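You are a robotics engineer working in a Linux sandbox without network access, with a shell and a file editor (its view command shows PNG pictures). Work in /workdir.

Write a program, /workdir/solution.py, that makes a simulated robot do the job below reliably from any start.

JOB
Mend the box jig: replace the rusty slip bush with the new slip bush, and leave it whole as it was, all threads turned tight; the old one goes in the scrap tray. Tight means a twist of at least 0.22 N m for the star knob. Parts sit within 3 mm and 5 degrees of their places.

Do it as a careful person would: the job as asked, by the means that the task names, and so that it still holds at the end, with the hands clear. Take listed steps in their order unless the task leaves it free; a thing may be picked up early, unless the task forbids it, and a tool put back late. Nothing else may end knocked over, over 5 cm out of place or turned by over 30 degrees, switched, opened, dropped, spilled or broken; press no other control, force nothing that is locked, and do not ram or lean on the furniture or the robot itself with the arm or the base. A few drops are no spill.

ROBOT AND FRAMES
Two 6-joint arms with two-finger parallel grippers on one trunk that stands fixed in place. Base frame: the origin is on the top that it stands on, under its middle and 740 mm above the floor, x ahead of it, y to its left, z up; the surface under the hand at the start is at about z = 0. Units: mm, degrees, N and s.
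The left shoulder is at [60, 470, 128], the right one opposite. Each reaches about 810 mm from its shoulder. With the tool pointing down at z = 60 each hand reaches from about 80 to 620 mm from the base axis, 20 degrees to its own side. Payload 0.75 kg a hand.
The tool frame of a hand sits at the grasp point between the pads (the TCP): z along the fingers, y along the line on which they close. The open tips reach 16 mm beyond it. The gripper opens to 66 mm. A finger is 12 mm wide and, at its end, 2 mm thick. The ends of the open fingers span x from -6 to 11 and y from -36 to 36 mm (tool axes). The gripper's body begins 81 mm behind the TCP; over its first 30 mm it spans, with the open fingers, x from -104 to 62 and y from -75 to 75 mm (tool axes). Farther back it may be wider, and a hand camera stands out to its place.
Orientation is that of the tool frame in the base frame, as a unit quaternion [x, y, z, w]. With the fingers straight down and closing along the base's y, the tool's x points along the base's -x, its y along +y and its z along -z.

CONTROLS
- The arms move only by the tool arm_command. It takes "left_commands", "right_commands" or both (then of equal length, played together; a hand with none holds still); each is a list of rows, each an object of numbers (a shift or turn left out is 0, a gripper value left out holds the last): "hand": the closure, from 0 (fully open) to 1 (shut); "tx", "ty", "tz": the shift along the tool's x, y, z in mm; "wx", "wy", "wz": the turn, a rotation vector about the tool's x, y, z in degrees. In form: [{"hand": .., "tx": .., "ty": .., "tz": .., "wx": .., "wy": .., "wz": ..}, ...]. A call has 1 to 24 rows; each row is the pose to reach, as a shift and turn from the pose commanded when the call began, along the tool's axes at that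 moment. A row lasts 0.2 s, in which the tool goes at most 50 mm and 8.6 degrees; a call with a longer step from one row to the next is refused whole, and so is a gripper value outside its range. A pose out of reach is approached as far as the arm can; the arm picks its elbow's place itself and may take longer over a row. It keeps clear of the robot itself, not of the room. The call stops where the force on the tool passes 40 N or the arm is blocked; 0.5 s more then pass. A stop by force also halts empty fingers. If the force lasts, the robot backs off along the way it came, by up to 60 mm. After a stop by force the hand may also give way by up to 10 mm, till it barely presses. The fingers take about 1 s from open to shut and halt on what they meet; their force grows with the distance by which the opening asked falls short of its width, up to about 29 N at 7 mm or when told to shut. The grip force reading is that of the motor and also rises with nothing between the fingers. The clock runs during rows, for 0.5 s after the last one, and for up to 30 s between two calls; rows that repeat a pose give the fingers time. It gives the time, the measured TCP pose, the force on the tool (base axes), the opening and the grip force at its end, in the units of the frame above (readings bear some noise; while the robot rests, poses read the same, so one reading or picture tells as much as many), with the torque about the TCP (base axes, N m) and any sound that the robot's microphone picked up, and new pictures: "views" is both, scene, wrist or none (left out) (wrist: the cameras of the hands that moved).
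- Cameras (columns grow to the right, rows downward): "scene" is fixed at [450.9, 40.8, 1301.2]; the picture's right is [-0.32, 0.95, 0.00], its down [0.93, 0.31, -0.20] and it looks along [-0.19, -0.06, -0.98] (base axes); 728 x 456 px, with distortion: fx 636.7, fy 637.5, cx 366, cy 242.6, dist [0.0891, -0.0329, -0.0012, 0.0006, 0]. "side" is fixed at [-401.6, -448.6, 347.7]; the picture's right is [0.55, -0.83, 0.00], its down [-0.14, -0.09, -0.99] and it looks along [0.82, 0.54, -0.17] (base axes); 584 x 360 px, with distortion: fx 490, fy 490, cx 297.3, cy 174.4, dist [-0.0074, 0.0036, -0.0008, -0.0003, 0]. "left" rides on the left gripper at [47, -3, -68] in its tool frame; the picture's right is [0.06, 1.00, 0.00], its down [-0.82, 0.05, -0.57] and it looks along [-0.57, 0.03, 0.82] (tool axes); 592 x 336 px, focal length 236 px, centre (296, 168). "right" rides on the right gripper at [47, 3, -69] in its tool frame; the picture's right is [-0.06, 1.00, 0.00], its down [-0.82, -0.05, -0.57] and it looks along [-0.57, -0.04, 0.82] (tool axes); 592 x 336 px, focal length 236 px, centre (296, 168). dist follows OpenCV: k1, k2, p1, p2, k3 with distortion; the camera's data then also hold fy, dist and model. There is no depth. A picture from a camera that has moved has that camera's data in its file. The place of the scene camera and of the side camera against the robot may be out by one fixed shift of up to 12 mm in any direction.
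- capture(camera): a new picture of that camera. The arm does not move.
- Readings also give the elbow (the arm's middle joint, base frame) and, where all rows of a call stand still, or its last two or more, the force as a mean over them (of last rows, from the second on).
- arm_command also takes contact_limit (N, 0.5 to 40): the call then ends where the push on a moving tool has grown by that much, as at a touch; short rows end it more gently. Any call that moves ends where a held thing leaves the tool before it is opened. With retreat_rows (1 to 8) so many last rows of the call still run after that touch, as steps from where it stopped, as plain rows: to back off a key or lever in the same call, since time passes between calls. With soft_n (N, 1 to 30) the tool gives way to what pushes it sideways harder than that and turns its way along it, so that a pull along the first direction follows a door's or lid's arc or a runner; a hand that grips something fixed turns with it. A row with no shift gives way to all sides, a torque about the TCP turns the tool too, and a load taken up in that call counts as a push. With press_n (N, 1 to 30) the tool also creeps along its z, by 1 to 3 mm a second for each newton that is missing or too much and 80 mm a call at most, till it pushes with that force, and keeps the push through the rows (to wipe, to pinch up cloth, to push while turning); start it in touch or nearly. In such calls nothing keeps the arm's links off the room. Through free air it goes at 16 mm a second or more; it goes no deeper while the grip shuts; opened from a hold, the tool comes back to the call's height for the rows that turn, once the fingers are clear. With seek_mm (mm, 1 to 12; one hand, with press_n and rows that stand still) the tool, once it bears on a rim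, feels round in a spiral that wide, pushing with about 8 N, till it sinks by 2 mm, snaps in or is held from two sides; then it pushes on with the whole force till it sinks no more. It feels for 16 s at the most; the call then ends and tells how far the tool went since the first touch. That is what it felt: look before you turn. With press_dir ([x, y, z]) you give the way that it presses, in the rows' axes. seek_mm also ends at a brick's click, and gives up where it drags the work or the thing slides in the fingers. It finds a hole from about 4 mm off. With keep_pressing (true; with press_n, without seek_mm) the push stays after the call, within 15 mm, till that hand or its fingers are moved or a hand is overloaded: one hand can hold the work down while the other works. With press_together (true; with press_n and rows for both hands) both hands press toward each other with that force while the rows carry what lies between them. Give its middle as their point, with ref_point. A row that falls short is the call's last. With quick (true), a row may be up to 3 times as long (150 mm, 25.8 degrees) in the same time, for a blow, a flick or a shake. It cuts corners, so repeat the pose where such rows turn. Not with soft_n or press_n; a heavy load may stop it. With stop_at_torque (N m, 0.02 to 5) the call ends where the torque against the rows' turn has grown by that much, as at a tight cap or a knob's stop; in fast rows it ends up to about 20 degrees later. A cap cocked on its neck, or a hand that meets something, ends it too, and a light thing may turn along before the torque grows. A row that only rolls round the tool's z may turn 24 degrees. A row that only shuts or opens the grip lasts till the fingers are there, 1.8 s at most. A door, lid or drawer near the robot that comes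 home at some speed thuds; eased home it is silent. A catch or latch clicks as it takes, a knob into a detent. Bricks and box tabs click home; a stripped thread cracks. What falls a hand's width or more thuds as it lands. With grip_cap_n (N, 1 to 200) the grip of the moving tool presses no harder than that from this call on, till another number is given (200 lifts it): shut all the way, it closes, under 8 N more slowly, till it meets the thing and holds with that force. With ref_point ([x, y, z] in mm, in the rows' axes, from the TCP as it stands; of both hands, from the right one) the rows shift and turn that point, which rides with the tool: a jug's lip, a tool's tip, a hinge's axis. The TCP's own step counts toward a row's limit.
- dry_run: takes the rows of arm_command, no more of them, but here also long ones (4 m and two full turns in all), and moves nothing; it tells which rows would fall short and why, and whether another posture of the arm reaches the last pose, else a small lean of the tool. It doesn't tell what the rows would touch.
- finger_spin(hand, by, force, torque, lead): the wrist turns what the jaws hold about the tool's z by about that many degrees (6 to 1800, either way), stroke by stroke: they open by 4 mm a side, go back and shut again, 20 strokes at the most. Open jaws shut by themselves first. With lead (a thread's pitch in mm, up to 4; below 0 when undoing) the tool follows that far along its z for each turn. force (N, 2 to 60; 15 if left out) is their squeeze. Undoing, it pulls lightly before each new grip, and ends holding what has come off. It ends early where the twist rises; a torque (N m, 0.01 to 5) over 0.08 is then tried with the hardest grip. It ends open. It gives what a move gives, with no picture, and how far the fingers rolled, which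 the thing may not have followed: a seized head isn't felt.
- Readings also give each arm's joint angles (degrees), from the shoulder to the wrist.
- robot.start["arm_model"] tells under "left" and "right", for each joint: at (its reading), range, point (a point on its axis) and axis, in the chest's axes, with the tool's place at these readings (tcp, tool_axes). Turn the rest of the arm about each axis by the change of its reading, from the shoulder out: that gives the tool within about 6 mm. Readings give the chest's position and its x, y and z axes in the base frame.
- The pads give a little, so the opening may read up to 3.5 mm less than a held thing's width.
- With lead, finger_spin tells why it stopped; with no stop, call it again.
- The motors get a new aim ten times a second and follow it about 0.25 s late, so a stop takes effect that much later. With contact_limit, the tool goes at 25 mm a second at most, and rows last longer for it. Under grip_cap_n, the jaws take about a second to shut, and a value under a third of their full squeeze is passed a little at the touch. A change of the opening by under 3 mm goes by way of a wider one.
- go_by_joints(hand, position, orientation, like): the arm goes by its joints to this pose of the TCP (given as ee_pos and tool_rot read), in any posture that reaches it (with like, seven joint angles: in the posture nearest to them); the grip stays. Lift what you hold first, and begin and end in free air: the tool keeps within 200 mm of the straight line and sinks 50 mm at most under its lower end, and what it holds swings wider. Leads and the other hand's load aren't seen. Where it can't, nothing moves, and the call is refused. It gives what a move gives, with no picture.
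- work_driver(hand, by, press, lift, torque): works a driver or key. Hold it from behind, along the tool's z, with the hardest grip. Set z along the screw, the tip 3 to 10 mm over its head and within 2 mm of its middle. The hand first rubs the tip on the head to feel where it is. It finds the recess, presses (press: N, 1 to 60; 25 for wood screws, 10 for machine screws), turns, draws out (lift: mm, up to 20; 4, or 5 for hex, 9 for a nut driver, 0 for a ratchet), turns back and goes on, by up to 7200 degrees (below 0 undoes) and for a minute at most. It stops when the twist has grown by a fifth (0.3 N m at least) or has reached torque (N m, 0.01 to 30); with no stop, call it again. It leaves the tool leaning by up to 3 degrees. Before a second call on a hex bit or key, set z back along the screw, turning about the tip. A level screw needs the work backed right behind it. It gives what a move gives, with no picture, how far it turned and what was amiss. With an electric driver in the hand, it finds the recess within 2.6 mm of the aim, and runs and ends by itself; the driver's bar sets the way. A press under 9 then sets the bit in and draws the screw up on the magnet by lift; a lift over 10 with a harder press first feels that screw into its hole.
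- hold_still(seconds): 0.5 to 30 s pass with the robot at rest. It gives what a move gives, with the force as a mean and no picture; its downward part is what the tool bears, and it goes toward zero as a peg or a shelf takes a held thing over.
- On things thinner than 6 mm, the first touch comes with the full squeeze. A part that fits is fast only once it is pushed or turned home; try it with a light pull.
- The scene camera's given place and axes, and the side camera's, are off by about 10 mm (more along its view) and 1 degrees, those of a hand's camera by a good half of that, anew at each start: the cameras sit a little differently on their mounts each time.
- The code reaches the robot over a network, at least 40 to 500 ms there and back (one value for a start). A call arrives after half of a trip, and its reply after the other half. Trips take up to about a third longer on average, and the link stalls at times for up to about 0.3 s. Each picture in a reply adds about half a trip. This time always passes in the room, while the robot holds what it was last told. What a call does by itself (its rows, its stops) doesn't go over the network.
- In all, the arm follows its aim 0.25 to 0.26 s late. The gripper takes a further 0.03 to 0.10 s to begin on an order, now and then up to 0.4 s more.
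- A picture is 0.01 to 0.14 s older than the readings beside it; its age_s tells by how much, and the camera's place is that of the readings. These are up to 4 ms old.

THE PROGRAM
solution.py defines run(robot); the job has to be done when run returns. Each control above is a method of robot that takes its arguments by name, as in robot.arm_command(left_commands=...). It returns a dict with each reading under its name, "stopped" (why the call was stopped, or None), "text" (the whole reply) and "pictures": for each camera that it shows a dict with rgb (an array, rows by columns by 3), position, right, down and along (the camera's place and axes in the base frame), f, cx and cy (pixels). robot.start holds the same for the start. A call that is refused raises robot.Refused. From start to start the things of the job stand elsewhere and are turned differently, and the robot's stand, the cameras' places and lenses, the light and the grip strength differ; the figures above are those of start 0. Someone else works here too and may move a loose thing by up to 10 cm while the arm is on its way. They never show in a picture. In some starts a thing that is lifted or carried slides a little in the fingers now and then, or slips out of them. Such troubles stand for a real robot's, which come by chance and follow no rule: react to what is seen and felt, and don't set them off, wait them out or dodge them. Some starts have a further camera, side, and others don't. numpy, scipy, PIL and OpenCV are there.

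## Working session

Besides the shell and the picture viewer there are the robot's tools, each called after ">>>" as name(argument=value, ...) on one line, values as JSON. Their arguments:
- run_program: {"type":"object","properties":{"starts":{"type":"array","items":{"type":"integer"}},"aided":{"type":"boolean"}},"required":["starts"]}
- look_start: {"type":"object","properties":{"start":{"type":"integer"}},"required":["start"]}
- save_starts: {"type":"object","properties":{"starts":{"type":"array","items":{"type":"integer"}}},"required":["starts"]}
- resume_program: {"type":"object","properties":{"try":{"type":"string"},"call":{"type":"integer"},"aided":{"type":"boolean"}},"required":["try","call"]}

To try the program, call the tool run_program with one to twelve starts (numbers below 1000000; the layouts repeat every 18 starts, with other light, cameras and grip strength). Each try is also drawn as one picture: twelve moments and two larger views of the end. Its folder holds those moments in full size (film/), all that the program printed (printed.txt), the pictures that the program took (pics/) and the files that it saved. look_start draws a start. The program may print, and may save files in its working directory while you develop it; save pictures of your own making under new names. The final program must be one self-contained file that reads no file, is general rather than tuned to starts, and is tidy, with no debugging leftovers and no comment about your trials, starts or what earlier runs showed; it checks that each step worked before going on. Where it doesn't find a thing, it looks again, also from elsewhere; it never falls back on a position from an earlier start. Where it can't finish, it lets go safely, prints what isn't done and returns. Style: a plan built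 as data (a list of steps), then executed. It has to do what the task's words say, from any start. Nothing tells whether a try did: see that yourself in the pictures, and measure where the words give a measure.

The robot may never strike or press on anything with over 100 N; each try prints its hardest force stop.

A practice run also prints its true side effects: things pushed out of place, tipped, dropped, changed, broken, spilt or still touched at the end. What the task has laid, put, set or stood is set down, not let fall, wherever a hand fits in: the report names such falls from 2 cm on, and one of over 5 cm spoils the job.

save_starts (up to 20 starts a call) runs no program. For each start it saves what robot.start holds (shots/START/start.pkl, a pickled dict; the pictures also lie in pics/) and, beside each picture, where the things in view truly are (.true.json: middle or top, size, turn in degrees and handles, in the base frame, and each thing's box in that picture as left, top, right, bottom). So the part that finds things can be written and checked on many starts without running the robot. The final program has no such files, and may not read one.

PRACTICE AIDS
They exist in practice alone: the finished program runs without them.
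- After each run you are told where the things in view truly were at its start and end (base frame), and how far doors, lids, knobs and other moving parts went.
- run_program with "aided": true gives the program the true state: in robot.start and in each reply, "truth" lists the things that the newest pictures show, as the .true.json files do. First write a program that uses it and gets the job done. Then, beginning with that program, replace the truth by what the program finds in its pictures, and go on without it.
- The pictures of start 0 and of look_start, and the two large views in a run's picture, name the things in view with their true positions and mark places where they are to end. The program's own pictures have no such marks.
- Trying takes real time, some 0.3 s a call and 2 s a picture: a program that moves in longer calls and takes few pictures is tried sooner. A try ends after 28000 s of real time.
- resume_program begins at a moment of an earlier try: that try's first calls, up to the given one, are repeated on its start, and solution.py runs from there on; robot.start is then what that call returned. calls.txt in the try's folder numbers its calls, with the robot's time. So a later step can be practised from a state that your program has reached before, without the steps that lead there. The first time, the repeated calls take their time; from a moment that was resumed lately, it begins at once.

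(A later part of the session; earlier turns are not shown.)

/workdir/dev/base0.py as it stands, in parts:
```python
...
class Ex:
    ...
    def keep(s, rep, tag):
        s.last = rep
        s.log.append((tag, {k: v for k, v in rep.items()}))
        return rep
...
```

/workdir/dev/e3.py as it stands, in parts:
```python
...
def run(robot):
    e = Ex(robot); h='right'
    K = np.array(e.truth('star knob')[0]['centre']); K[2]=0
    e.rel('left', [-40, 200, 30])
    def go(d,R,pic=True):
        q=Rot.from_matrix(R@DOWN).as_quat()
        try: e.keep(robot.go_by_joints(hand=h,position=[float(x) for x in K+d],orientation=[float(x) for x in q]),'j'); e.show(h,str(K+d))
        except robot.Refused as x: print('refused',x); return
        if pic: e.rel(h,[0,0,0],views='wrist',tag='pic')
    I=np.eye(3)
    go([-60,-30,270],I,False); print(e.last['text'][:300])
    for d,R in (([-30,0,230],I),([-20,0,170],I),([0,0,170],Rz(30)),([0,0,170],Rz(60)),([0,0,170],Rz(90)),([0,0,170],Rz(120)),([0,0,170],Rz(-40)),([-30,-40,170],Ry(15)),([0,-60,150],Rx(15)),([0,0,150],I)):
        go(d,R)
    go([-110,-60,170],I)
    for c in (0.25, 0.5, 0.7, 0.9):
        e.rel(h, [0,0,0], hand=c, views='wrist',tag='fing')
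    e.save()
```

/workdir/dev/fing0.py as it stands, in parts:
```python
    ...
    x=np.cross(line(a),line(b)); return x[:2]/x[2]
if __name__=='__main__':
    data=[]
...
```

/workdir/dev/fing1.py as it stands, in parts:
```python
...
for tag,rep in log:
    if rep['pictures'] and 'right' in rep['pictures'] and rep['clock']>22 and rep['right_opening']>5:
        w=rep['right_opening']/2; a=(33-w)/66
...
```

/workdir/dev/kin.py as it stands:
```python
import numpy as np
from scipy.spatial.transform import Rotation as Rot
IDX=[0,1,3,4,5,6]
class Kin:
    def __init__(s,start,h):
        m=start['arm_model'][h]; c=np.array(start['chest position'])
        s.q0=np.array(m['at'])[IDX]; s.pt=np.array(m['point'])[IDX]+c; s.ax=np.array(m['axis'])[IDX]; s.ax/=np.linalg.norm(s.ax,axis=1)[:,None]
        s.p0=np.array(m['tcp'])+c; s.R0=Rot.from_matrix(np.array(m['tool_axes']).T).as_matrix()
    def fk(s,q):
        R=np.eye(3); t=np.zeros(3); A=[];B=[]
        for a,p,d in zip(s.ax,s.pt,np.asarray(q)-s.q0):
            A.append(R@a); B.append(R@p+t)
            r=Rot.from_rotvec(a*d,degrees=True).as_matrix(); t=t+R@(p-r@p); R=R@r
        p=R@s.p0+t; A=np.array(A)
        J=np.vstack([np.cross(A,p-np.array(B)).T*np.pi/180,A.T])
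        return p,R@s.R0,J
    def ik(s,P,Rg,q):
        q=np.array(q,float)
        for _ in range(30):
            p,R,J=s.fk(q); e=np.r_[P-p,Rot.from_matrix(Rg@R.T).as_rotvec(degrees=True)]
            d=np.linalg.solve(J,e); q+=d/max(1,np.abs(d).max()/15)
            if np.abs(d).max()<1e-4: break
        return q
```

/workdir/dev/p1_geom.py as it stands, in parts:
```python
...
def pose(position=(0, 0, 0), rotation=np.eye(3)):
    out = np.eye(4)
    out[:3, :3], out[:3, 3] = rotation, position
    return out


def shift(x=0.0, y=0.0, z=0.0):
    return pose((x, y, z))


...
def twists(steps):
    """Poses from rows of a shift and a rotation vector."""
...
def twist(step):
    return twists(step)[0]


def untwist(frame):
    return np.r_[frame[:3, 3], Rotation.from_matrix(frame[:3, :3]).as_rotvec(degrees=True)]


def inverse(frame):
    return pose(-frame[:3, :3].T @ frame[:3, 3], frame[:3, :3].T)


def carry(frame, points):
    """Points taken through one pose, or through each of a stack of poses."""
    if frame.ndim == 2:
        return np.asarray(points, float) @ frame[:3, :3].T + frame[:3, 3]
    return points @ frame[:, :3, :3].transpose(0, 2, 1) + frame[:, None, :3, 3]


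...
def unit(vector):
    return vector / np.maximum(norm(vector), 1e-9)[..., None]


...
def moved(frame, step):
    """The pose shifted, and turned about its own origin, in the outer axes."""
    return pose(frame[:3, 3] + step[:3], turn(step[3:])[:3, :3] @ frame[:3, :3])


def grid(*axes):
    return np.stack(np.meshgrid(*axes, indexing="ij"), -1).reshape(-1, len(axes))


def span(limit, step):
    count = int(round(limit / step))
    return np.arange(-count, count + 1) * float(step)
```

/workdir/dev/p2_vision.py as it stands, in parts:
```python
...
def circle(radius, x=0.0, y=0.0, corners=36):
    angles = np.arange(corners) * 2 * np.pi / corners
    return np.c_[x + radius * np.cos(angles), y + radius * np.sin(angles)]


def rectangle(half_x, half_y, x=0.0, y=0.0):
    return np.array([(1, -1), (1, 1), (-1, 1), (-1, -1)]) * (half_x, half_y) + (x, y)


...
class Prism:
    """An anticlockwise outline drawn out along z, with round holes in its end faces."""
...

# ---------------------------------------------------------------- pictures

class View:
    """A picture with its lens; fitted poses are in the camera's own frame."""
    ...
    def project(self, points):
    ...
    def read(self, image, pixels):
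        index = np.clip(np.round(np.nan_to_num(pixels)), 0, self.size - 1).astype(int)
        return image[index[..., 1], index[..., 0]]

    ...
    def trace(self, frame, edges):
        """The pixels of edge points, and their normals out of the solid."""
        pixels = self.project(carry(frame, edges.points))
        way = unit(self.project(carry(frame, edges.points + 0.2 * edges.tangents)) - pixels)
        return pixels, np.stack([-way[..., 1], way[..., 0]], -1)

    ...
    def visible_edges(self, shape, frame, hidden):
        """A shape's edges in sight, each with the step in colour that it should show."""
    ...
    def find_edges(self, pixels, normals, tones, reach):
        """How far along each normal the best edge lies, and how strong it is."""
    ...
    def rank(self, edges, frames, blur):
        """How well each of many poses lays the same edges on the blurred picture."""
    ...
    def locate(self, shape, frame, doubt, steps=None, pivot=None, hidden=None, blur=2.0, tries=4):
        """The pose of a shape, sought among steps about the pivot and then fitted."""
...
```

```bash
cd /workdir; ls runs; cat runs/005*/printed.txt | cut -c1-170
```

```text
003_start0
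004_start0
005_start0
005_start10
005_start5
005_start7
[ 262. -150.  270.] t 3.1 p [ 264.1 -150.1  265.2] rv [-0.34  0.34  0.11] F [-0.2, 0.6, 0.4] T [0.01, -0.06, 0.05] open 66.0 0.0 stop None
clock: 3.1
left_ee_pos: [241.9, 270.8, 330.8]
left_tool_rot: [0.0, 1.0, 0.003, -0.001]
left_wrist_force: [1.9, -1.7, 1.5]
left_torque: [-0.06, -0.06, -0.01]
left_opening: 66.0
left_finger_force: 0.1
left_joint angles: [47.7, -13.7, 0.0, 84.8, -0.1, 109.2, 47.6]
left_elbow: [50.9, 480.0, 434.1]
right
[ 292. -120.  230.] t 4.2 p [ 289.2 -123.3  225.3] rv [-0.92  0.69  0.11] F [-2.7, -4.0, -1.8] T [-0.11, 0.03, -0.01] open 66.0 0.0 stop None
[ 302. -120.  170.] t 6.4 p [ 300.8 -120.   170.8] rv [0.   0.11 0.11] F [0.0, 0.0, 2.7] T [-0.09, 0.01, 0.02] open 66.0 0.0 stop None
[ 322. -120.  170.] t 8.8 p [ 319.2 -121.3  164.6] rv [-0.58  0.81 29.54] F [-3.9, -5.2, -1.8] T [0.08, -0.09, 0.02] open 66.0 0.1 stop None
[ 322. -120.  170.] t 11.2 p [ 320.  -121.1  164.1] rv [-0.48  0.96 59.74] F [-2.9, -4.7, -2.6] T [0.09, -0.05, -0.05] open 66.0 0.1 stop None
[ 322. -120.  170.] t 13.6 p [ 320.5 -121.1  164.4] rv [-0.25  1.02 89.67] F [-0.9, -1.3, -0.5] T [-0.03, 0.11, -0.04] open 66.0 0.1 stop None
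[ 322. -120.  170.] t 16.0 p [ 320.6 -121.3  164.3] rv [  0.14   1.25 119.58] F [-0.1, -1.1, -0.1] T [-0.08, 0.08, -0.03] open 66.0 0.1 stop None
[ 322. -120.  170.] t 20.0 p [ 321.1 -120.9  164. ] rv [ -0.94   0.23 -39.77] F [1.6, -0.4, 0.8] T [-0.09, 0.06, 0.03] open 66.0 0.0 stop None
[ 292. -160.  170.] t 22.6 p [ 293.6 -157.4  154.4] rv [-1.61 16.1  -0.46] F [4.2, 4.0, 0.5] T [0.01, -0.11, -0.02] open 66.0 0.0 stop None
[ 322. -180.  150.] t 25.1 p [ 321.8 -179.4  136.3] rv [13.1   1.72  0.  ] F [3.5, 3.8, 1.1] T [-0.09, 0.06, 0.01] open 66.0 0.0 stop None
[ 322. -120.  150.] t 27.5 p [ 321.  -123.3  143.9] rv [-0.46  0.8   0.23] F [-3.0, -3.8, -1.2] T [0.09, -0.02, 0.03] open 66.0 0.0 stop None
[ 212. -180.  170.] t 29.9 p [ 213.8 -178.7  160.5] rv [-1.83  1.03  0.  ] F [2.8, 4.2, 0.4] T [-0.1, 0.04, 0.05] open 66.0 0.1 stop None
[262. -50. 270.] t 3.1 p [263.7 -51.4 263.7] rv [-0.46  0.23  0.11] F [-3.8, -5.4, -4.3] T [0.09, -0.06, 0.01] open 66.1 0.0 stop None
clock: 3.1
left_ee_pos: [279.2, 357.5, 291.9]
left_tool_rot: [0.0, 1.0, 0.003, -0.008]
left_wrist_force: [2.8, -0.9, 2.6]
left_torque: [-0.01, -0.08, 0.01]
left_opening: 66.1
left_finger_force: 0.0
left_joint angles: [27.0, -19.5, 0.0, 97.8, 0.2, 102.7, 27.0]
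left_elbow: [21.1, 490.0, 431.0]
right_e
[292. -20. 230.] t 4.0 p [289.8 -21.8 224.2] rv [-1.03  0.46  0.  ] F [-4.4, -6.5, -3.1] T [-0.08, 0.04, -0.02] open 66.1 0.0 stop None
[302. -20. 170.] t 6.0 p [301.6 -18.6 149. ] rv [-2.06  1.15  0.  ] F [2.9, 6.8, 1.1] T [-0.05, 0.02, -0.04] open 66.1 0.1 stop None
[322. -20. 170.] t 8.2 p [319.9 -20.8 162.8] rv [-0.7   0.58 29.66] F [-4.4, -6.9, -3.0] T [0.13, -0.01, 0.0] open 66.1 0.1 stop None
[322. -20. 170.] t 10.3 p [320.5 -20.7 162.9] rv [-0.72  0.84 59.59] F [-2.1, -2.8, 0.0] T [0.03, 0.02, -0.04] open 66.1 0.1 stop None
[322. -20. 170.] t 12.4 p [321.5 -20.  162.5] rv [-0.25  1.02 89.67] F [-3.1, -4.1, -1.1] T [0.06, -0.03, -0.01] open 66.1 0.2 stop None
[322. -20. 170.] t 14.4 p [321.5 -20.5 162.4] rv [ -0.28   1.25 119.58] F [-0.3, -1.7, 0.9] T [-0.02, 0.0, -0.01] open 66.1 0.1 stop None
[322. -20. 170.] t 18.2 p [321.3 -20.1 162. ] rv [ -1.05   0.12 -39.62] F [0.1, -0.5, 1.3] T [-0.07, 0.07, 0.04] open 66.1 0.0 stop None
[292. -60. 170.] t 20.4 p [293.5 -57.7 147.6] rv [-2.18 16.21 -0.34] F [3.9, 7.1, -0.2] T [0.08, -0.07, -0.01] open 66.1 0.0 stop None
[322. -80. 150.] t 22.8 p [320.7 -78.5 130.3] rv [12.74  1.72 -0.34] F [3.1, 5.3, 0.8] T [-0.03, 0.06, -0.02] open 66.1 0.1 stop None
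[322. -20. 150.] t 25.1 p [321.4 -22.1 142.8] rv [-0.46  0.57  0.23] F [-4.0, -6.8, -1.0] T [0.1, -0.04, 0.02] open 66.1 0.1 stop None
[212. -80. 170.] t 27.4 p [213.4 -78.9 153.5] rv [-1.95  1.03  0.11] F [2.2, 5.3, 1.2] T [-0.06, 0.05, 0.02] open 66.1 0.0 stop None
[ 212. -100.  270.] t 3.5 p [ 213.2 -102.2  264.8] rv [-0.46  0.11  0.  ] F [-1.3, -5.1, -3.5] T [0.08, -0.05, 0.0] open 65.9 0.1 stop None
clock: 3.5
left_ee_pos: [306.2, 277.5, 290.1]
left_tool_rot: [0.001, 1.0, 0.004, -0.009]
left_wrist_force: [3.5, -1.8, 2.8]
left_torque: [0.07, 0.03, 0.05]
left_opening: 65.9
left_finger_force: 0.1
left_joint angles: [37.9, -7.1, 0.0, 86.1, 0.2, 102.1, 37.8]
left_elbow: [77.1, 456.1, 432.8]
right_ee
[242. -70. 230.] t 4.7 p [239.2 -73.4 225.1] rv [-1.15  0.34  0.  ] F [-2.0, -4.6, -3.1] T [-0.08, 0.08, -0.03] open 65.9 0.1 stop None
[252. -70. 170.] t 7.2 p [250.5 -69.7 169.3] rv [-0.23  0.    0.  ] F [0.3, 1.0, 2.0] T [-0.06, -0.01, -0.03] open 65.9 0.1 stop None
[272. -70. 170.] t 9.8 p [269.4 -71.7 163.8] rv [-0.81  0.58 29.91] F [-2.2, -4.7, -0.6] T [0.13, -0.02, 0.02] open 65.9 0.1 stop None
[272. -70. 170.] t 12.4 p [270.3 -71.7 164. ] rv [-0.6   0.72 59.9 ] F [-0.9, -2.0, 0.0] T [-0.04, 0.03, -0.03] open 65.9 0.1 stop None
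[272. -70. 170.] t 15.1 p [270.5 -71.6 164. ] rv [-0.25  0.89 89.84] F [-0.7, -1.6, -0.1] T [-0.05, 0.02, -0.01] open 65.9 0.0 stop None
[272. -70. 170.] t 17.7 p [270.6 -71.6 164. ] rv [ -0.14   1.11 119.74] F [-0.6, -1.9, -0.7] T [-0.03, 0.02, -0.02] open 65.9 0.1 stop None
[272. -70. 170.] t 22.0 p [271.3 -71.3 163.8] rv [ -0.94   0.   -39.77] F [-1.7, -1.3, -0.3] T [-0.07, 0.01, 0.03] open 65.9 0.0 stop None
[ 242. -110.  170.] t 24.8 p [ 243.4 -107.4  153.9] rv [-1.84 15.51 -0.57] F [2.4, 4.9, 0.1] T [0.09, -0.11, -0.05] open 65.9 0.1 stop None
[ 272. -130.  150.] t 27.6 p [ 271.1 -128.9  136.1] rv [13.21  1.49 -0.34] F [2.7, 4.0, 0.1] T [-0.03, 0.11, 0.02] open 65.9 0.0 stop None
[272. -70. 150.] t 30.4 p [271.5 -73.3 144.4] rv [-0.46  0.69 -0.11] F [-1.9, -4.5, -1.0] T [0.09, -0.02, 0.03] open 65.9 0.0 stop None
[ 162. -130.  170.] t 33.0 p [ 163.7 -128.5  159.2] rv [-1.95  0.8  -0.11] F [1.7, 4.8, 0.7] T [-0.1, 0.03, -0.01] open 65.9 0.1 stop None
[ 162. -100.  270.] t 3.2 p [ 162.7 -102.9  266.3] rv [-0.69  0.23  0.  ] F [-1.0, -3.7, -1.9] T [-0.1, 0.04, 0.0] open 66.0 0.0 stop None
clock: 3.2
left_ee_pos: [241.0, 278.0, 315.3]
left_tool_rot: [0.001, 1.0, 0.004, -0.003]
left_wrist_force: [1.4, -2.1, 2.1]
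left_torque: [-0.07, -0.1, 0.03]
left_opening: 66.0
left_finger_force: 0.1
left_joint angles: [46.6, -15.5, 0.0, 89.6, 0.1, 106.4, 46.5]
left_elbow: [44.1, 487.2, 433.2]
right_
[192. -70. 230.] t 4.1 p [189.7 -72.9 225.6] rv [-1.03  0.46  0.  ] F [-0.5, -4.0, -1.2] T [-0.13, 0.04, -0.03] open 66.0 0.1 stop None
[202. -70. 170.] t 5.9 p [201.1 -70.4 169.5] rv [-0.46  0.11  0.  ] F [0.7, 0.2, 2.2] T [-0.11, 0.03, -0.04] open 66.0 0.0 stop None
[222. -70. 170.] t 7.9 p [220.4 -71.9 164.9] rv [-0.7   0.46 29.8 ] F [-1.8, -4.9, -1.6] T [0.1, -0.03, 0.0] open 66.0 0.1 stop None
[222. -70. 170.] t 9.8 p [220.6 -71.5 165.2] rv [-0.48  0.6  59.59] F [-0.8, -3.3, -1.8] T [0.12, -0.06, 0.03] open 66.0 0.1 stop None
[222. -70. 170.] t 11.7 p [220.7 -71.2 165.4] rv [-0.25  0.76 89.67] F [-1.7, -4.2, -1.5] T [0.06, -0.08, 0.02] open 66.0 0.1 stop None
[222. -70. 170.] t 13.7 p [221.4 -71.5 165.6] rv [  0.     0.83 119.84] F [-0.8, -1.8, 0.5] T [0.07, -0.04, -0.03] open 66.0 0.0 stop None
[222. -70. 170.] t 17.2 p [221.4 -71.  165.4] rv [ -0.7    0.12 -39.41] F [-1.4, -2.5, -1.2] T [-0.01, -0.02, 0.03] open 66.0 0.0 stop None
[ 192. -110.  170.] t 19.4 p [ 193.5 -107.5  155. ] rv [-1.84 15.63 -0.69] F [1.6, 4.0, -0.4] T [0.09, -0.06, -0.01] open 66.0 0.0 stop None
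[ 222. -130.  150.] t 21.5 p [ 220.5 -129.1  137.6] rv [12.97  1.26 -0.11] F [1.3, 4.1, 0.6] T [-0.06, 0.06, -0.02] open 66.0 0.1 stop None
[222. -70. 150.] t 23.5 p [221.5 -73.1 145. ] rv [-0.46  0.23  0.  ] F [-2.0, -4.0, -1.5] T [0.03, -0.01, -0.03] open 66.0 0.0 stop None
[ 112. -130.  170.] t 25.4 p [ 113.  -128.6  158.9] rv [-1.83  0.23  0.  ] F [0.4, 4.5, 0.7] T [-0.13, -0.01, 0.02] open 66.0 0.1 stop None
```

```bash
cd /workdir; cat > dev/util.py <<'EOF'
import sys, pickle, glob, time, os, json
sys.path.insert(0,'/workdir/dev')
import numpy as np, cv2
np.set_printoptions(precision=2, suppress=True, linewidth=170)
def load(*parts):
    g={}
    for p in parts: exec(compile(open(f'/workdir/dev/{p}.py').read(),p,'exec'),g)
    return g
def overlay(view, items, k=2, crop=None, gamma=0.8):
    img=(255*(view.rgb[...,::-1]/255.)**gamma).astype(np.uint8)
    x0,y0,x1,y1=crop or (0,0,img.shape[1],img.shape[0])
    z=cv2.resize(img[y0:y1,x0:x1],None,fx=k,fy=k,interpolation=cv2.INTER_CUBIC)
    for frame,edges in items:
        if len(edges.points)==0: continue
        px,nn=view.trace(frame,edges); off,st=view.find_edges(px,nn,edges.tones,1.5)
        for p,o,s in zip(px,off,st):
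            if np.isfinite(p).all():
                cv2.circle(z,tuple(np.round(((p-[x0,y0]+.5)*k-.5)*8).astype(int)),8,(0,255,0) if abs(o)<1 and s>10 else (255,0,255),-1,cv2.LINE_AA,3)
    return z
def tile(ims,cols,out):
    h=max(i.shape[0] for i in ims); w=max(i.shape[1] for i in ims)
    W=np.zeros((h*((len(ims)+cols-1)//cols),w*cols,3),np.uint8)
    for k,i in enumerate(ims): W[k//cols*h:k//cols*h+i.shape[0],k%cols*w:k%cols*w+i.shape[1]]=i
    cv2.imwrite(out,W)
EOF
cat > dev/c1.py <<'EOF'
from util import *
globals().update(load('p1_geom','p2_vision'))
G=dict(bx=60,by=130,bz=10,px=30,py=117,pz=62,pb=44,hr=6.5,pin=105,pr=3.5)
def model(g):
    S=[Prism(rectangle(g['bx'],g['by']),0,g['bz'],RED),Prism(rectangle(g['px'],g['py']),g['pb'],g['pz'],GREY)]
    S+=[Prism(rectangle(30,15,0,y),g['bz'],g['pb'],RED,traced=False) for y in(-100,100)]
    S+=[Prism(circle(12,0,y),62,80,METAL,traced=False) for y in(-72,-32,32,72)]
    S+=[Prism(rectangle(11,114),80,90,BLACK,holes=[(g['hr'],0,y) for y in(-72,-32,32,72)])]
    S+=[Prism(circle(19),90,114,BLUE,traced=False)]
    return S
def finger_mask(view,mount,opening):
    m=np.zeros_like(view.hidden); w=opening/2
    for s in(-1,1):
        P=np.array([(12,s*(w-2),15),(0,s*(w-2),15),(12,s*(w+3),15),(18,s*(w+15),-14),(22,s*(w+26),-40),(22,s*(w+50),-55),(-22,s*(w-1),-55),(-22,s*(w+50),-55)])
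        u=view.project(carry(inverse(mount),P)); u=u[np.isfinite(u).all(1)]
        cv2.fillConvexPoly(m,cv2.convexHull(np.round(np.clip(u,-3000,3000)).astype(np.int32)),1)
    return m
def tool_of(rep,h): return pose(rep[h+'_ee_pos'],Rotation.from_quat(rep[h+'_tool_rot']).as_matrix())
if __name__=='__main__':
    S=model(G); out={}; ims=[]
    for s in(0,5,7,10):
        log=pickle.load(open(f'runs/005_start{s}/log.pkl','rb'))
        K=[t for t in json.load(open(f'shots/{s}/pics/000_scene.true.json'))['things'] if t['name']=='star knob'][0]['centre']
        J=shift(K[0],K[1],0); res=[]
        for tag,rep in log:
            if tag not in('pic',): continue
            v=View(rep['pictures']['right']); T=tool_of(rep,'right'); M=inverse(T)@v.camera
            v.hidden=((cv2.GaussianBlur(v.rgb.max(2),(0,0),1)<90)&(cv2.dilate(finger_mask(v,M,rep['right_opening']),np.ones((41,41),np.uint8))>0)).astype(np.uint8)
            v.hidden=cv2.dilate(v.hidden,np.ones((5,5),np.uint8))&cv2.dilate(finger_mask(v,M,rep['right_opening']),np.ones((25,25),np.uint8))
            t=time.time()
            f=v.locate(S,inverse(v.camera)@J,(15,15,15,3,3,3),grid(span(21,3),span(21,3),span(10,10),[0],[0],span(6,2)),blur=2.5)
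            cam=J@inverse(f.pose); print(s,gap(cam,v.camera),round(f.support,2),f.count,round(time.time()-t,1))
            res.append((rep,f.pose,v.hidden))
            if s==7: ims.append(overlay(v,[(f.pose,v.visible_edges(S,f.pose,v.hidden))],1))
        out[s]=(J,res)
    tile(ims,3,'/tmp/z.png'); pickle.dump(out,open('/tmp/c1.pkl','wb'))
EOF
python3 dev/c1.py
```

```text
0 [ 6.99 -6.21 -5.4  -0.   -0.3   2.93] 0.91 588 0.4
0 [ 5.37 -6.14 -5.66 -0.13 -0.79  3.05] 0.9 388 0.3
0 [ 9.37 -0.36 -4.37 -0.71 -0.14  2.89] 0.94 361 0.4
0 [ 9.29  4.14 -5.08 -0.62 -0.24  3.02] 0.92 333 0.5
0 [ 6.61  8.61 -4.61 -0.83 -0.41  3.09] 0.97 371 0.5
0 [ 2.01 11.08 -4.66 -0.71 -0.72  3.15] 0.9 307 0.5
0 [ 0.03 -9.89 -4.44  0.32 -0.51  3.25] 0.97 332 0.3
0 [ 4.95 -6.48 -7.6   0.51 -0.36  2.91] 0.9 399 0.3
0 [ 5.96 -4.98 -3.76 -0.86 -0.53  2.89] 0.82 379 0.4
0 [ 6.17 -5.85 -5.15 -0.23 -0.38  3.08] 0.82 391 0.4
0 [ 9.17 -5.25 -2.96 -0.16  0.46  3.05] 0.95 382 0.4
5 [-4.17 -5.46  6.15  2.2   2.58  1.12] 0.96 522 0.4
5 [-3.99 -4.21  6.08  2.21  2.7   0.62] 0.97 423 0.3
5 [-3.32 -6.72  4.66  2.52  2.21  0.59] 0.88 445 0.4
5 [-0.54 -7.5   2.53  2.85  2.26  0.59] 0.87 352 0.5
5 [ 2.02 -7.1   1.18  3.    2.33  0.69] 0.98 389 0.5
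5 [ 3.92 -5.24  0.48  3.06  2.44  0.74] 0.9 316 0.5
5 [-5.37 -1.29  7.56  2.3   2.58  0.71] 0.91 417 0.3
5 [-4.3  -4.19  7.53  2.97  2.01  0.31] 0.97 460 0.3
5 [-5.02 -2.98  5.36  2.66  1.26 -0.22] 0.87 436 0.4
5 [-5.22 -4.41  5.87  2.42  2.16  0.46] 0.95 463 0.4
5 [-3.42 -2.42  9.42  1.72  3.59  0.18] 0.95 439 0.3
7 [ 3.91 -1.11 -0.18 -1.39  1.12  2.18] 0.93 580 0.4
7 [ 4.08 -1.54 -0.3  -1.4   1.1   2.16] 0.94 462 0.3
7 [ 2.93 -1.23  1.55 -1.88  1.47  2.08] 0.89 383 0.4
7 [ 3.27 -2.49  1.45 -2.01  1.6   2.16] 0.87 334 0.5
7 [ 3.13 -2.86  1.61 -2.55  1.37  2.23] 0.99 418 0.5
7 [ 3.03 -3.35  1.25 -2.83  0.95  2.26] 0.92 341 0.5
7 [ 3.97 -2.58 -0.68 -0.89  0.55  2.36] 0.87 312 0.3
7 [ 4.19 -1.71  0.8  -0.55  1.3   2.31] 0.87 417 0.3
7 [ 2.9  -2.47  0.5  -0.96  0.9   2.42] 0.85 461 0.4
7 [ 2.98 -1.89  0.58 -1.36  0.99  2.17] 0.84 400 0.4
7 [ 7.36 -0.14  2.15 -1.83  1.71  2.13] 0.9 407 0.3
10 [12.01 -5.88  0.32 -1.04  3.86  0.7 ] 0.86 535 0.3
10 [11.96 -6.89  0.   -0.61  4.06  0.27] 0.88 368 0.4
10 [ 9.35 -2.87  1.07 -1.35  3.84  0.27] 0.92 394 0.3
10 [ 7.06 -2.25 -0.41 -1.31  3.62  0.38] 0.89 354 0.5
10 [ 4.06 -3.18 -1.35 -1.4   3.21  0.45] 0.98 405 0.4
10 [ 1.81 -5.35 -2.39 -1.25  2.75  0.49] 0.92 342 0.4
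10 [ 11.77 -10.07  -0.51  -0.17   3.87   0.47] 0.94 324 0.3
10 [10.62 -5.16  0.6  -0.32  3.98  0.62] 0.81 347 0.3
10 [10.13 -3.27  2.31 -0.53  4.04  0.09] 0.82 397 0.3
10 [11.02 -5.23  0.79 -0.8   4.    0.2 ] 0.9 351 0.4
10 [13.86 -4.26  2.7  -1.3   4.71 -0.2 ] 0.89 366 0.3
```

View /tmp/z.png

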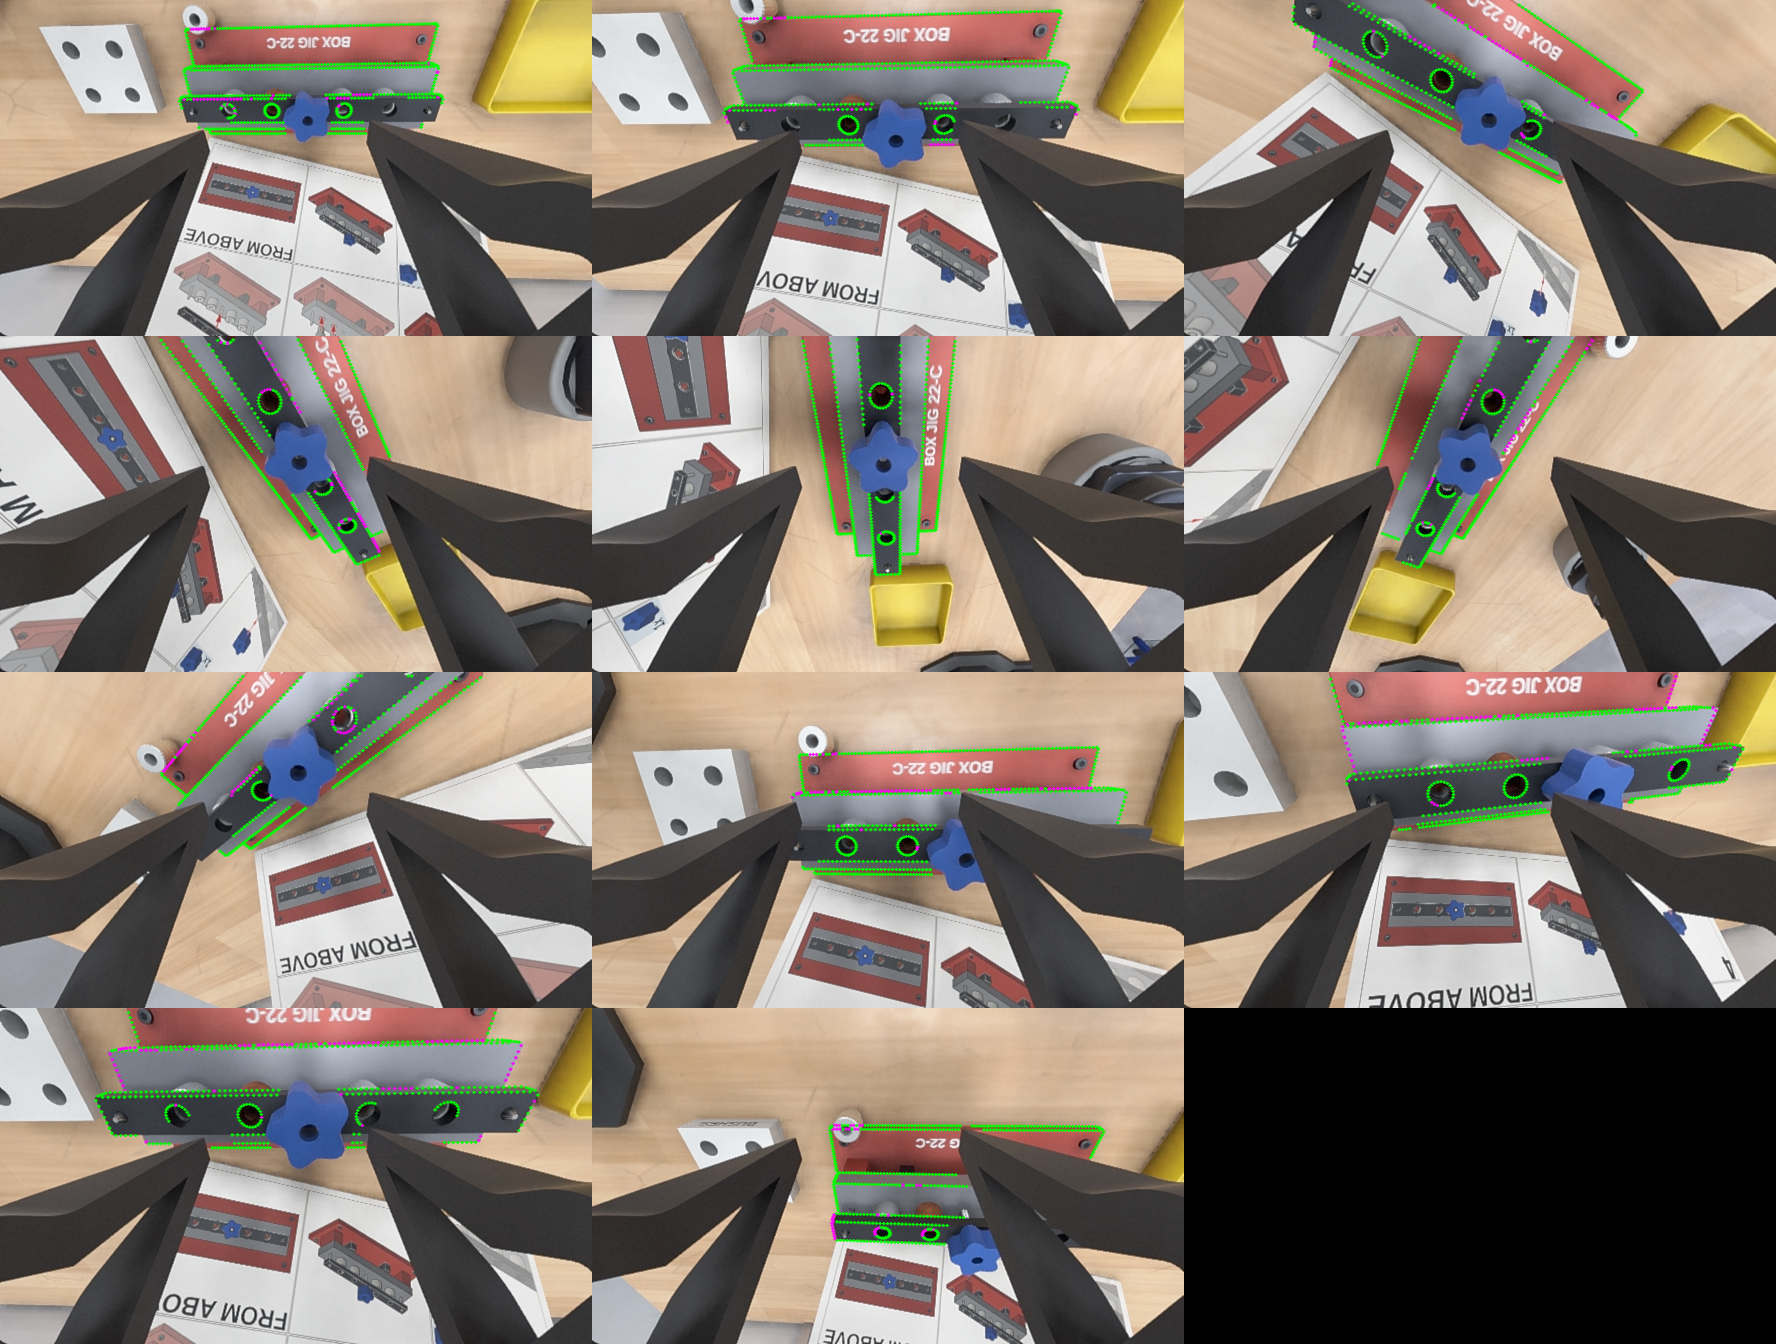

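```bash
cd /workdir; cat > dev/c2.py <<'EOF'
from c1 import *
out=pickle.load(open('/tmp/c1.pkl','rb'))
names=['bx','by','bz','px','py','pz','pb','hr','bias','f','k1']
g=dict(G); extra=dict(bias=0,f=0,k1=0)
views=[]
for s,(J,res) in out.items():
    for rep,T,hid in res:
        v=View(rep['pictures']['right']); v.hidden=hid; views.append([s,v,T,rep,J])
for it in range(5):
    S=model(g); H=np.zeros((len(names),)*2); b=np.zeros(len(names)); sup=[]
    for w in views:
        s,v,T=w[:3]; f=v.locate(S,T,(15,15,15,3,3,3)); T=w[2]=f.pose; sup.append(f.support)
        E=v.visible_edges(S,T,v.hidden); P=E.points; px,nn=v.trace(T,E); off,st=v.find_edges(px,nn,E.tones,2)
        base=P[:,2]<=g['bz']+.01; plate=(P[:,2]>=g['pb']-.01)&(P[:,2]<=g['pz']+.01); hole=(P[:,2]==90)&(abs(P[:,0])<10)&(abs(P[:,1])<100)
        cy=np.array([-72,-32,32,72])[np.abs(P[:,1:2]-[-72,-32,32,72]).argmin(1)]
        D=[base[:,None]*P*X/g['bx'],base[:,None]*P*Y/g['by'],base[:,None]*P*Z/g['bz'],plate[:,None]*P*X/g['px'],plate[:,None]*P*Y/g['py'],(P[:,2:]==g['pz'])*Z,(P[:,2:]==g['pb'])*Z,hole[:,None]*unit((P-cy[:,None]*Y)*[1,1,0])]
        Jg=[((v.project(carry(T,P+d*.01))-px)*nn).sum(1)/.01 for d in D]
        r=(px-v.centre); Jg+=[np.ones(len(P))*(E.tones.any(1)),(r*nn).sum(1)/100,(r*nn).sum(1)*(r**2).sum(1)/236.5**2/100]
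        Jg=np.array(Jg); Jp=np.array([((v.project(carry(T@twist(e*.01),P))-px)*nn).sum(1)/.01 for e in np.eye(6)])
        wt=np.clip((st-6)/25,0,1)/(1+(off/1.)**2)**2
        A=(Jp*wt)@Jp.T+np.eye(6)*1e-3; B=(Jp*wt)@Jg.T
        H+=(Jg*wt)@Jg.T-B.T@np.linalg.solve(A,B); b+=(Jg*wt)@off-B.T@np.linalg.solve(A,(Jp*wt)@off)
    d=np.linalg.solve(H,b)
    for n,x in zip(names[:8],d): g[n]+=x
    print({n:round(float(g[n]),2) for n in names[:8]},d[8:],np.mean(sup))
print(np.sqrt(np.diag(np.linalg.inv(H)))*.5)
pickle.dump((g,[(s,T,rep,J) for s,v,T,rep,J in views]),open('/tmp/c2.pkl','wb'))
EOF
time python3 dev/c2.py
```

```text
{'bx': 60.26, 'by': 130.61, 'bz': 10.07, 'px': 30.1, 'py': 117.94, 'pz': 61.98, 'pb': 43.37, 'hr': 6.31} [-0.13 -0.28 -0.05] 0.9039656101042048
{'bx': 60.3, 'by': 130.68, 'bz': 10.15, 'px': 30.13, 'py': 118.13, 'pz': 61.97, 'pb': 43.26, 'hr': 6.26} [-0.13 -0.24 -0.07] 0.9201628051281566
{'bx': 60.32, 'by': 130.71, 'bz': 10.15, 'px': 30.14, 'py': 118.18, 'pz': 61.96, 'pb': 43.22, 'hr': 6.26} [-0.14 -0.24 -0.07] 0.921074824244753
{'bx': 60.32, 'by': 130.71, 'bz': 10.16, 'px': 30.14, 'py': 118.19, 'pz': 61.95, 'pb': 43.23, 'hr': 6.25} [-0.14 -0.23 -0.07] 0.9207781881184459
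{'bx': 60.32, 'by': 130.72, 'bz': 10.15, 'px': 30.14, 'py': 118.19, 'pz': 61.95, 'pb': 43.23, 'hr': 6.25} [-0.14 -0.24 -0.07] 0.9206497420871004
[0.03 0.07 0.09 0.01 0.04 0.04 0.07 0.01 0.01 0.11 0.03]
real	0m7.370s
user	0m7.271s
sys	0m0.292s
```

```bash
cd /workdir; cat > dev/c3.py <<'EOF'
from c1 import *
from kin import Kin, IDX
from scipy.optimize import least_squares
g,views=pickle.load(open('/tmp/c2.pkl','rb'))
mounts={}
for s in(0,5,7,10):
    st=pickle.load(open(f'shots/{s}/start.pkl','rb')); K=Kin(st,'right')
    V=[(J@inverse(T),tool_of(rep,'right'),rep) for s2,T,rep,J in views if s2==s]
    Ms=np.array([untwist(inverse(t)@View(rep['pictures']['right']).camera) for c,t,rep in V]); M0=twist(Ms.mean(0))
    Q=[K.ik(t[:3,3],t[:3,:3],np.array(rep['right_joint angles'])[IDX]) for c,t,rep in V]
    def res(x,raw=False):
        r=[]
        for (c,t,rep),q in zip(V,Q):
            p,R,Jc=K.fk(q+x[:6]); M=moved(M0,x[6:12]); T=shift(*x[12:15])@pose(p,R); 
            r.append(gap(c@inverse(M),T))
        r=np.array(r)
        if raw: return r
        return np.r_[(r/[.4,.4,.4,.15,.15,.15]).ravel(),x/np.r_[[3]*6,[6]*3,.7,.7,.05,[3]*3]]
    o=least_squares(res,np.zeros(15)); print(s,'mount sd',Ms.std(0),'\n dq',o.x[:6],'mount',o.x[6:12],'base',o.x[12:],'\n rms',np.sqrt((res(o.x,True)**2).mean(0)))
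    print(' sd',np.sqrt(np.diag(np.linalg.inv(o.jac.T@o.jac))))
    if s==10: print(res(o.x,True))
    mounts[s]=moved(M0,o.x[6:12])
pickle.dump(mounts,open('/tmp/c3.pkl','wb'))
EOF
time python3 dev/c3.py
```

```text
0 mount sd [0.2  0.16 0.13 0.07 0.06 0.03] 
 dq [ 0.34  0.47 -0.23 -0.77 -0.25 -2.63] mount [-6.4  -5.1   3.1  -0.21  0.22 -0.  ] base [-1.07 -0.6   1.25] 
 rms [0.23 0.14 0.27 0.07 0.18 0.06]
 sd [0.16 0.17 0.28 0.06 0.23 0.17 0.2  0.2  1.09 0.07 0.07 0.05 1.06 1.02 1.68]
5 mount sd [0.17 0.1  0.16 0.04 0.06 0.03] 
 dq [-1.06 -0.29 -0.28  3.64 -0.51 -2.04] mount [ 5.1  -1.7  -0.33  0.36 -0.32 -0.  ] base [-1.09 -3.62  0.19] 
 rms [0.48 0.17 0.78 0.09 0.18 0.08]
 sd [0.16 0.17 0.27 0.06 0.22 0.17 0.2  0.2  1.08 0.07 0.06 0.05 1.12 0.97 1.69]
7 mount sd [0.16 0.15 0.14 0.05 0.05 0.02] 
 dq [ 0.04  0.49 -0.02 -0.2   1.67 -2.15] mount [ 0.62  2.93 -2.74 -0.68  0.43 -0.  ] base [ 4.81 -0.05  1.41] 
 rms [0.24 0.16 0.18 0.1  0.18 0.03]
 sd [0.16 0.17 0.27 0.06 0.23 0.17 0.2  0.2  1.08 0.07 0.06 0.05 1.12 0.94 1.69]
10 mount sd [0.14 0.21 0.21 0.07 0.05 0.03] 
 dq [-0.98  0.03 -0.08  2.46  2.38 -1.12] mount [-4.57  2.69  2.5   0.08  0.66 -0.  ] base [ 6.55 -2.03  1.03] 
 rms [0.35 0.21 0.61 0.07 0.2  0.06]
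 sd [0.16 0.17 0.2  0.06 0.18 0.17 0.2  0.2  1.06 0.07 0.06 0.05 1.21 0.96 1.66]
[[ 0.13 -0.2   0.8   0.08  0.01 -0.11]
 [ 0.11 -0.13 -0.09  0.02 -0.03 -0.02]
 [-0.46  0.31  0.03  0.06 -0.15 -0.02]
 [ 0.1  -0.09 -0.27  0.16 -0.07 -0.06]
 [-0.12 -0.03 -0.1   0.    0.01 -0.  ]
 [ 0.03 -0.17  0.2   0.03  0.03  0.09]
 [-0.13  0.48  0.04 -0.03 -0.07  0.03]
 [-0.39 -0.02 -0.6  -0.15 -0.21  0.01]
 [-0.2  -0.04 -0.96  0.03 -0.11  0.09]
 [ 0.14  0.1  -0.38 -0.04  0.28 -0.07]
 [ 0.91 -0.23  1.36  0.    0.51  0.05]]
real	0m1.449s
user	0m1.495s
sys	0m0.108s
```

```bash
cd /workdir; cat > dev/c4.py <<'EOF'
from c1 import *
from scipy.optimize import least_squares
mounts=pickle.load(open('/tmp/c3.pkl','rb'))
g=np.array([10.66,-1.07,13.59,1.07,-1.39,12.86,4.94,11.1,-8.95,2.44])
def fedges(g,w):
    P=[];T=[]
    for s in(-1,1):
        A=np.array([g[0],s*(w+g[1]),g[2]]); B=np.array([g[3],s*(w+g[4]),g[5]])
        D=A+np.array([g[6],s*g[7],-25]); C=B+np.array([g[8],s*g[9],-25])
        for a,b,n,lo,hi in((D,A,30,0,.9),(A,B,10,.15,.85),(B,C,30,.08,1.2)):
            P.append(a+(b-a)*np.linspace(lo,hi,n)[:,None]); T.append(np.tile(unit(b-a)*s,(n,1)))
    P=np.concatenate(P); return Edges(P,np.concatenate(T),np.tile(-unit(np.ones(3)),(len(P),1)))
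groups=[]
for s in(0,5,7,10):
    log=pickle.load(open(f'runs/005_start{s}/log.pkl','rb'))
    reps=[r for t,r in log if t=='fing']+[r for t,r in log if t=='pic'][-3:]
    groups.append([[(View(r['pictures']['right']),r['right_opening']/2) for r in reps],mounts[s],np.array([.3,.3,2.5,.1,.1,.5]),None,s])
for s in sorted(map(int,os.listdir('shots'))):
    st=pickle.load(open(f'shots/{s}/start.pkl','rb'))
    for h in('right','left'):
        if h=='right' and s in mounts: continue
        v=View(st['pictures'][h]); groups.append([[(v,st[h+'_opening']/2)],inverse(tool_of(st,h))@v.camera,np.array([4,3,4,.5,.5,.5]),None,(s,h)])
steps=grid(span(14,1.5),span(12,1.5),span(12,2),[0],[0],[0])
for G_ in groups:
    v,w=G_[0][-1]; E=fedges(g,w); F=inverse(G_[1])@twists(steps); b=F[v.rank(E,F,2.5).argmax()]
    f=v.fit(lambda T:E,b,(5,5,5,.7,.7,.7),(6,4,2.5,1.5)); G_[3]=gap(inverse(f.pose),G_[1])
for it,reach in enumerate((5,4,3,2,2,2,1.5,1.5)):
    H=np.eye(10)*1e-3;b=np.zeros(10); keep=[]; sup=[]
    for G_ in groups:
        vs,M0,sd,x,_=G_; A=np.diag(sd**-2.); a=-x/sd**2; B=np.zeros((6,10)); ss=[]
        for v,w in vs:
            E=fedges(g,w); T=inverse(moved(M0,x)); px,nn=v.trace(T,E); off,st=v.find_edges(px,nn,E.tones,reach)
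            Jp=np.array([((v.project(carry(inverse(moved(M0,x+e*.01)),E.points))-px)*nn).sum(1)/.01 for e in np.eye(6)])
            Jg=np.array([((v.project(carry(T,fedges(g+e*.01,w).points))-px)*nn).sum(1)/.01 for e in np.eye(10)])
            wt=np.clip((st-6)/25,0,1)/(1+(off/(.4*reach))**2)**2*2
            A+=(Jp*wt)@Jp.T; a+=(Jp*wt)@off; B+=(Jp*wt)@Jg.T; H+=(Jg*wt)@Jg.T; b+=(Jg*wt)@off; ss.append(np.mean((abs(off)<.6)&(st>10)))
        H-=B.T@np.linalg.solve(A,B); b-=B.T@np.linalg.solve(A,a); keep.append((A,a,B)); sup.append(np.mean(ss))
    d=np.linalg.solve(H,b); g=g+d
    for G_,(A,a,B) in zip(groups,keep): G_[3]=G_[3]+np.linalg.solve(A,a-B@d)
    print(g,np.mean(sup).round(3))
print(np.sqrt(np.diag(np.linalg.inv(H))))
D=np.array([G_[3] for G_ in groups]); print(D[:4]); print(D[4:].mean(0),D[4:].std(0),np.abs(D[4:]).max(0)); print(np.array(sup))
for h in('left','right'): print(h,D[4:][[G_[4][1]==h for G_ in groups[4:]]].mean(0))
EOF
time python3 dev/c4.py
```

```text
[ 8.79  0.23 17.69 -0.87 -0.3  16.43  4.84 11.49 -8.88  2.41] 0.953
[ 8.67  0.31 17.97 -1.09 -0.17 16.78  4.66 11.99 -9.28  2.6 ] 0.972
[ 8.66  0.32 17.98 -1.12 -0.15 16.83  4.64 12.07 -9.3   2.61] 0.977
[ 8.66  0.32 17.98 -1.12 -0.15 16.84  4.65 12.03 -9.29  2.61] 0.977
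[ 8.66  0.32 17.98 -1.12 -0.14 16.85  4.65 12.03 -9.29  2.61] 0.977
[ 8.66  0.32 17.97 -1.12 -0.14 16.85  4.66 12.02 -9.28  2.61] 0.976
[ 8.66  0.32 17.98 -1.13 -0.14 16.86  4.67 11.97 -9.27  2.6 ] 0.977
[ 8.66  0.32 17.98 -1.13 -0.14 16.86  4.68 11.95 -9.26  2.6 ] 0.977
[0.16 0.05 0.46 0.16 0.03 0.45 0.06 0.19 0.11 0.06]
[[-0.04  0.22  1.88  0.02 -0.    0.34]
 [-0.02  0.06  2.4   0.01 -0.03  0.12]
 [-0.07 -0.24  1.32  0.02  0.03 -0.26]
 [ 0.05  0.28  2.15  0.03  0.02  0.4 ]]
[ 0.2  -0.83 -0.28 -0.06 -0.01 -0.06] [4.75 2.92 5.58 0.32 0.26 0.42] [12.92  9.16 13.92  1.04  0.65  1.15]
[0.8  0.82 0.86 0.85 0.97 0.99 1.   1.   1.   1.   0.96 0.99 1.   0.99 0.99 1.   0.96 1.   1.   1.   1.   1.   1.   0.99 1.   1.   0.96 1.   1.   1.   0.8  0.99 0.99
 0.96 1.   0.95 0.94 0.98 0.97 0.99 0.97 1.   0.96 1.   0.98 0.97 0.99 1.   1.   0.99 0.96 0.96 1.   0.99 0.97 1.   0.99 1.   0.99 0.99 1.   0.99 0.94 0.99 1.   1.
 0.99 0.99 0.99 0.99 0.99 1.   0.98 0.96 0.99 1.  ]
left [ 0.25 -0.79 -0.17 -0.2  -0.06 -0.29]
right [ 0.13 -0.89 -0.4   0.09  0.06  0.2 ]
real	0m9.351s
user	0m8.719s
sys	0m0.777s
```

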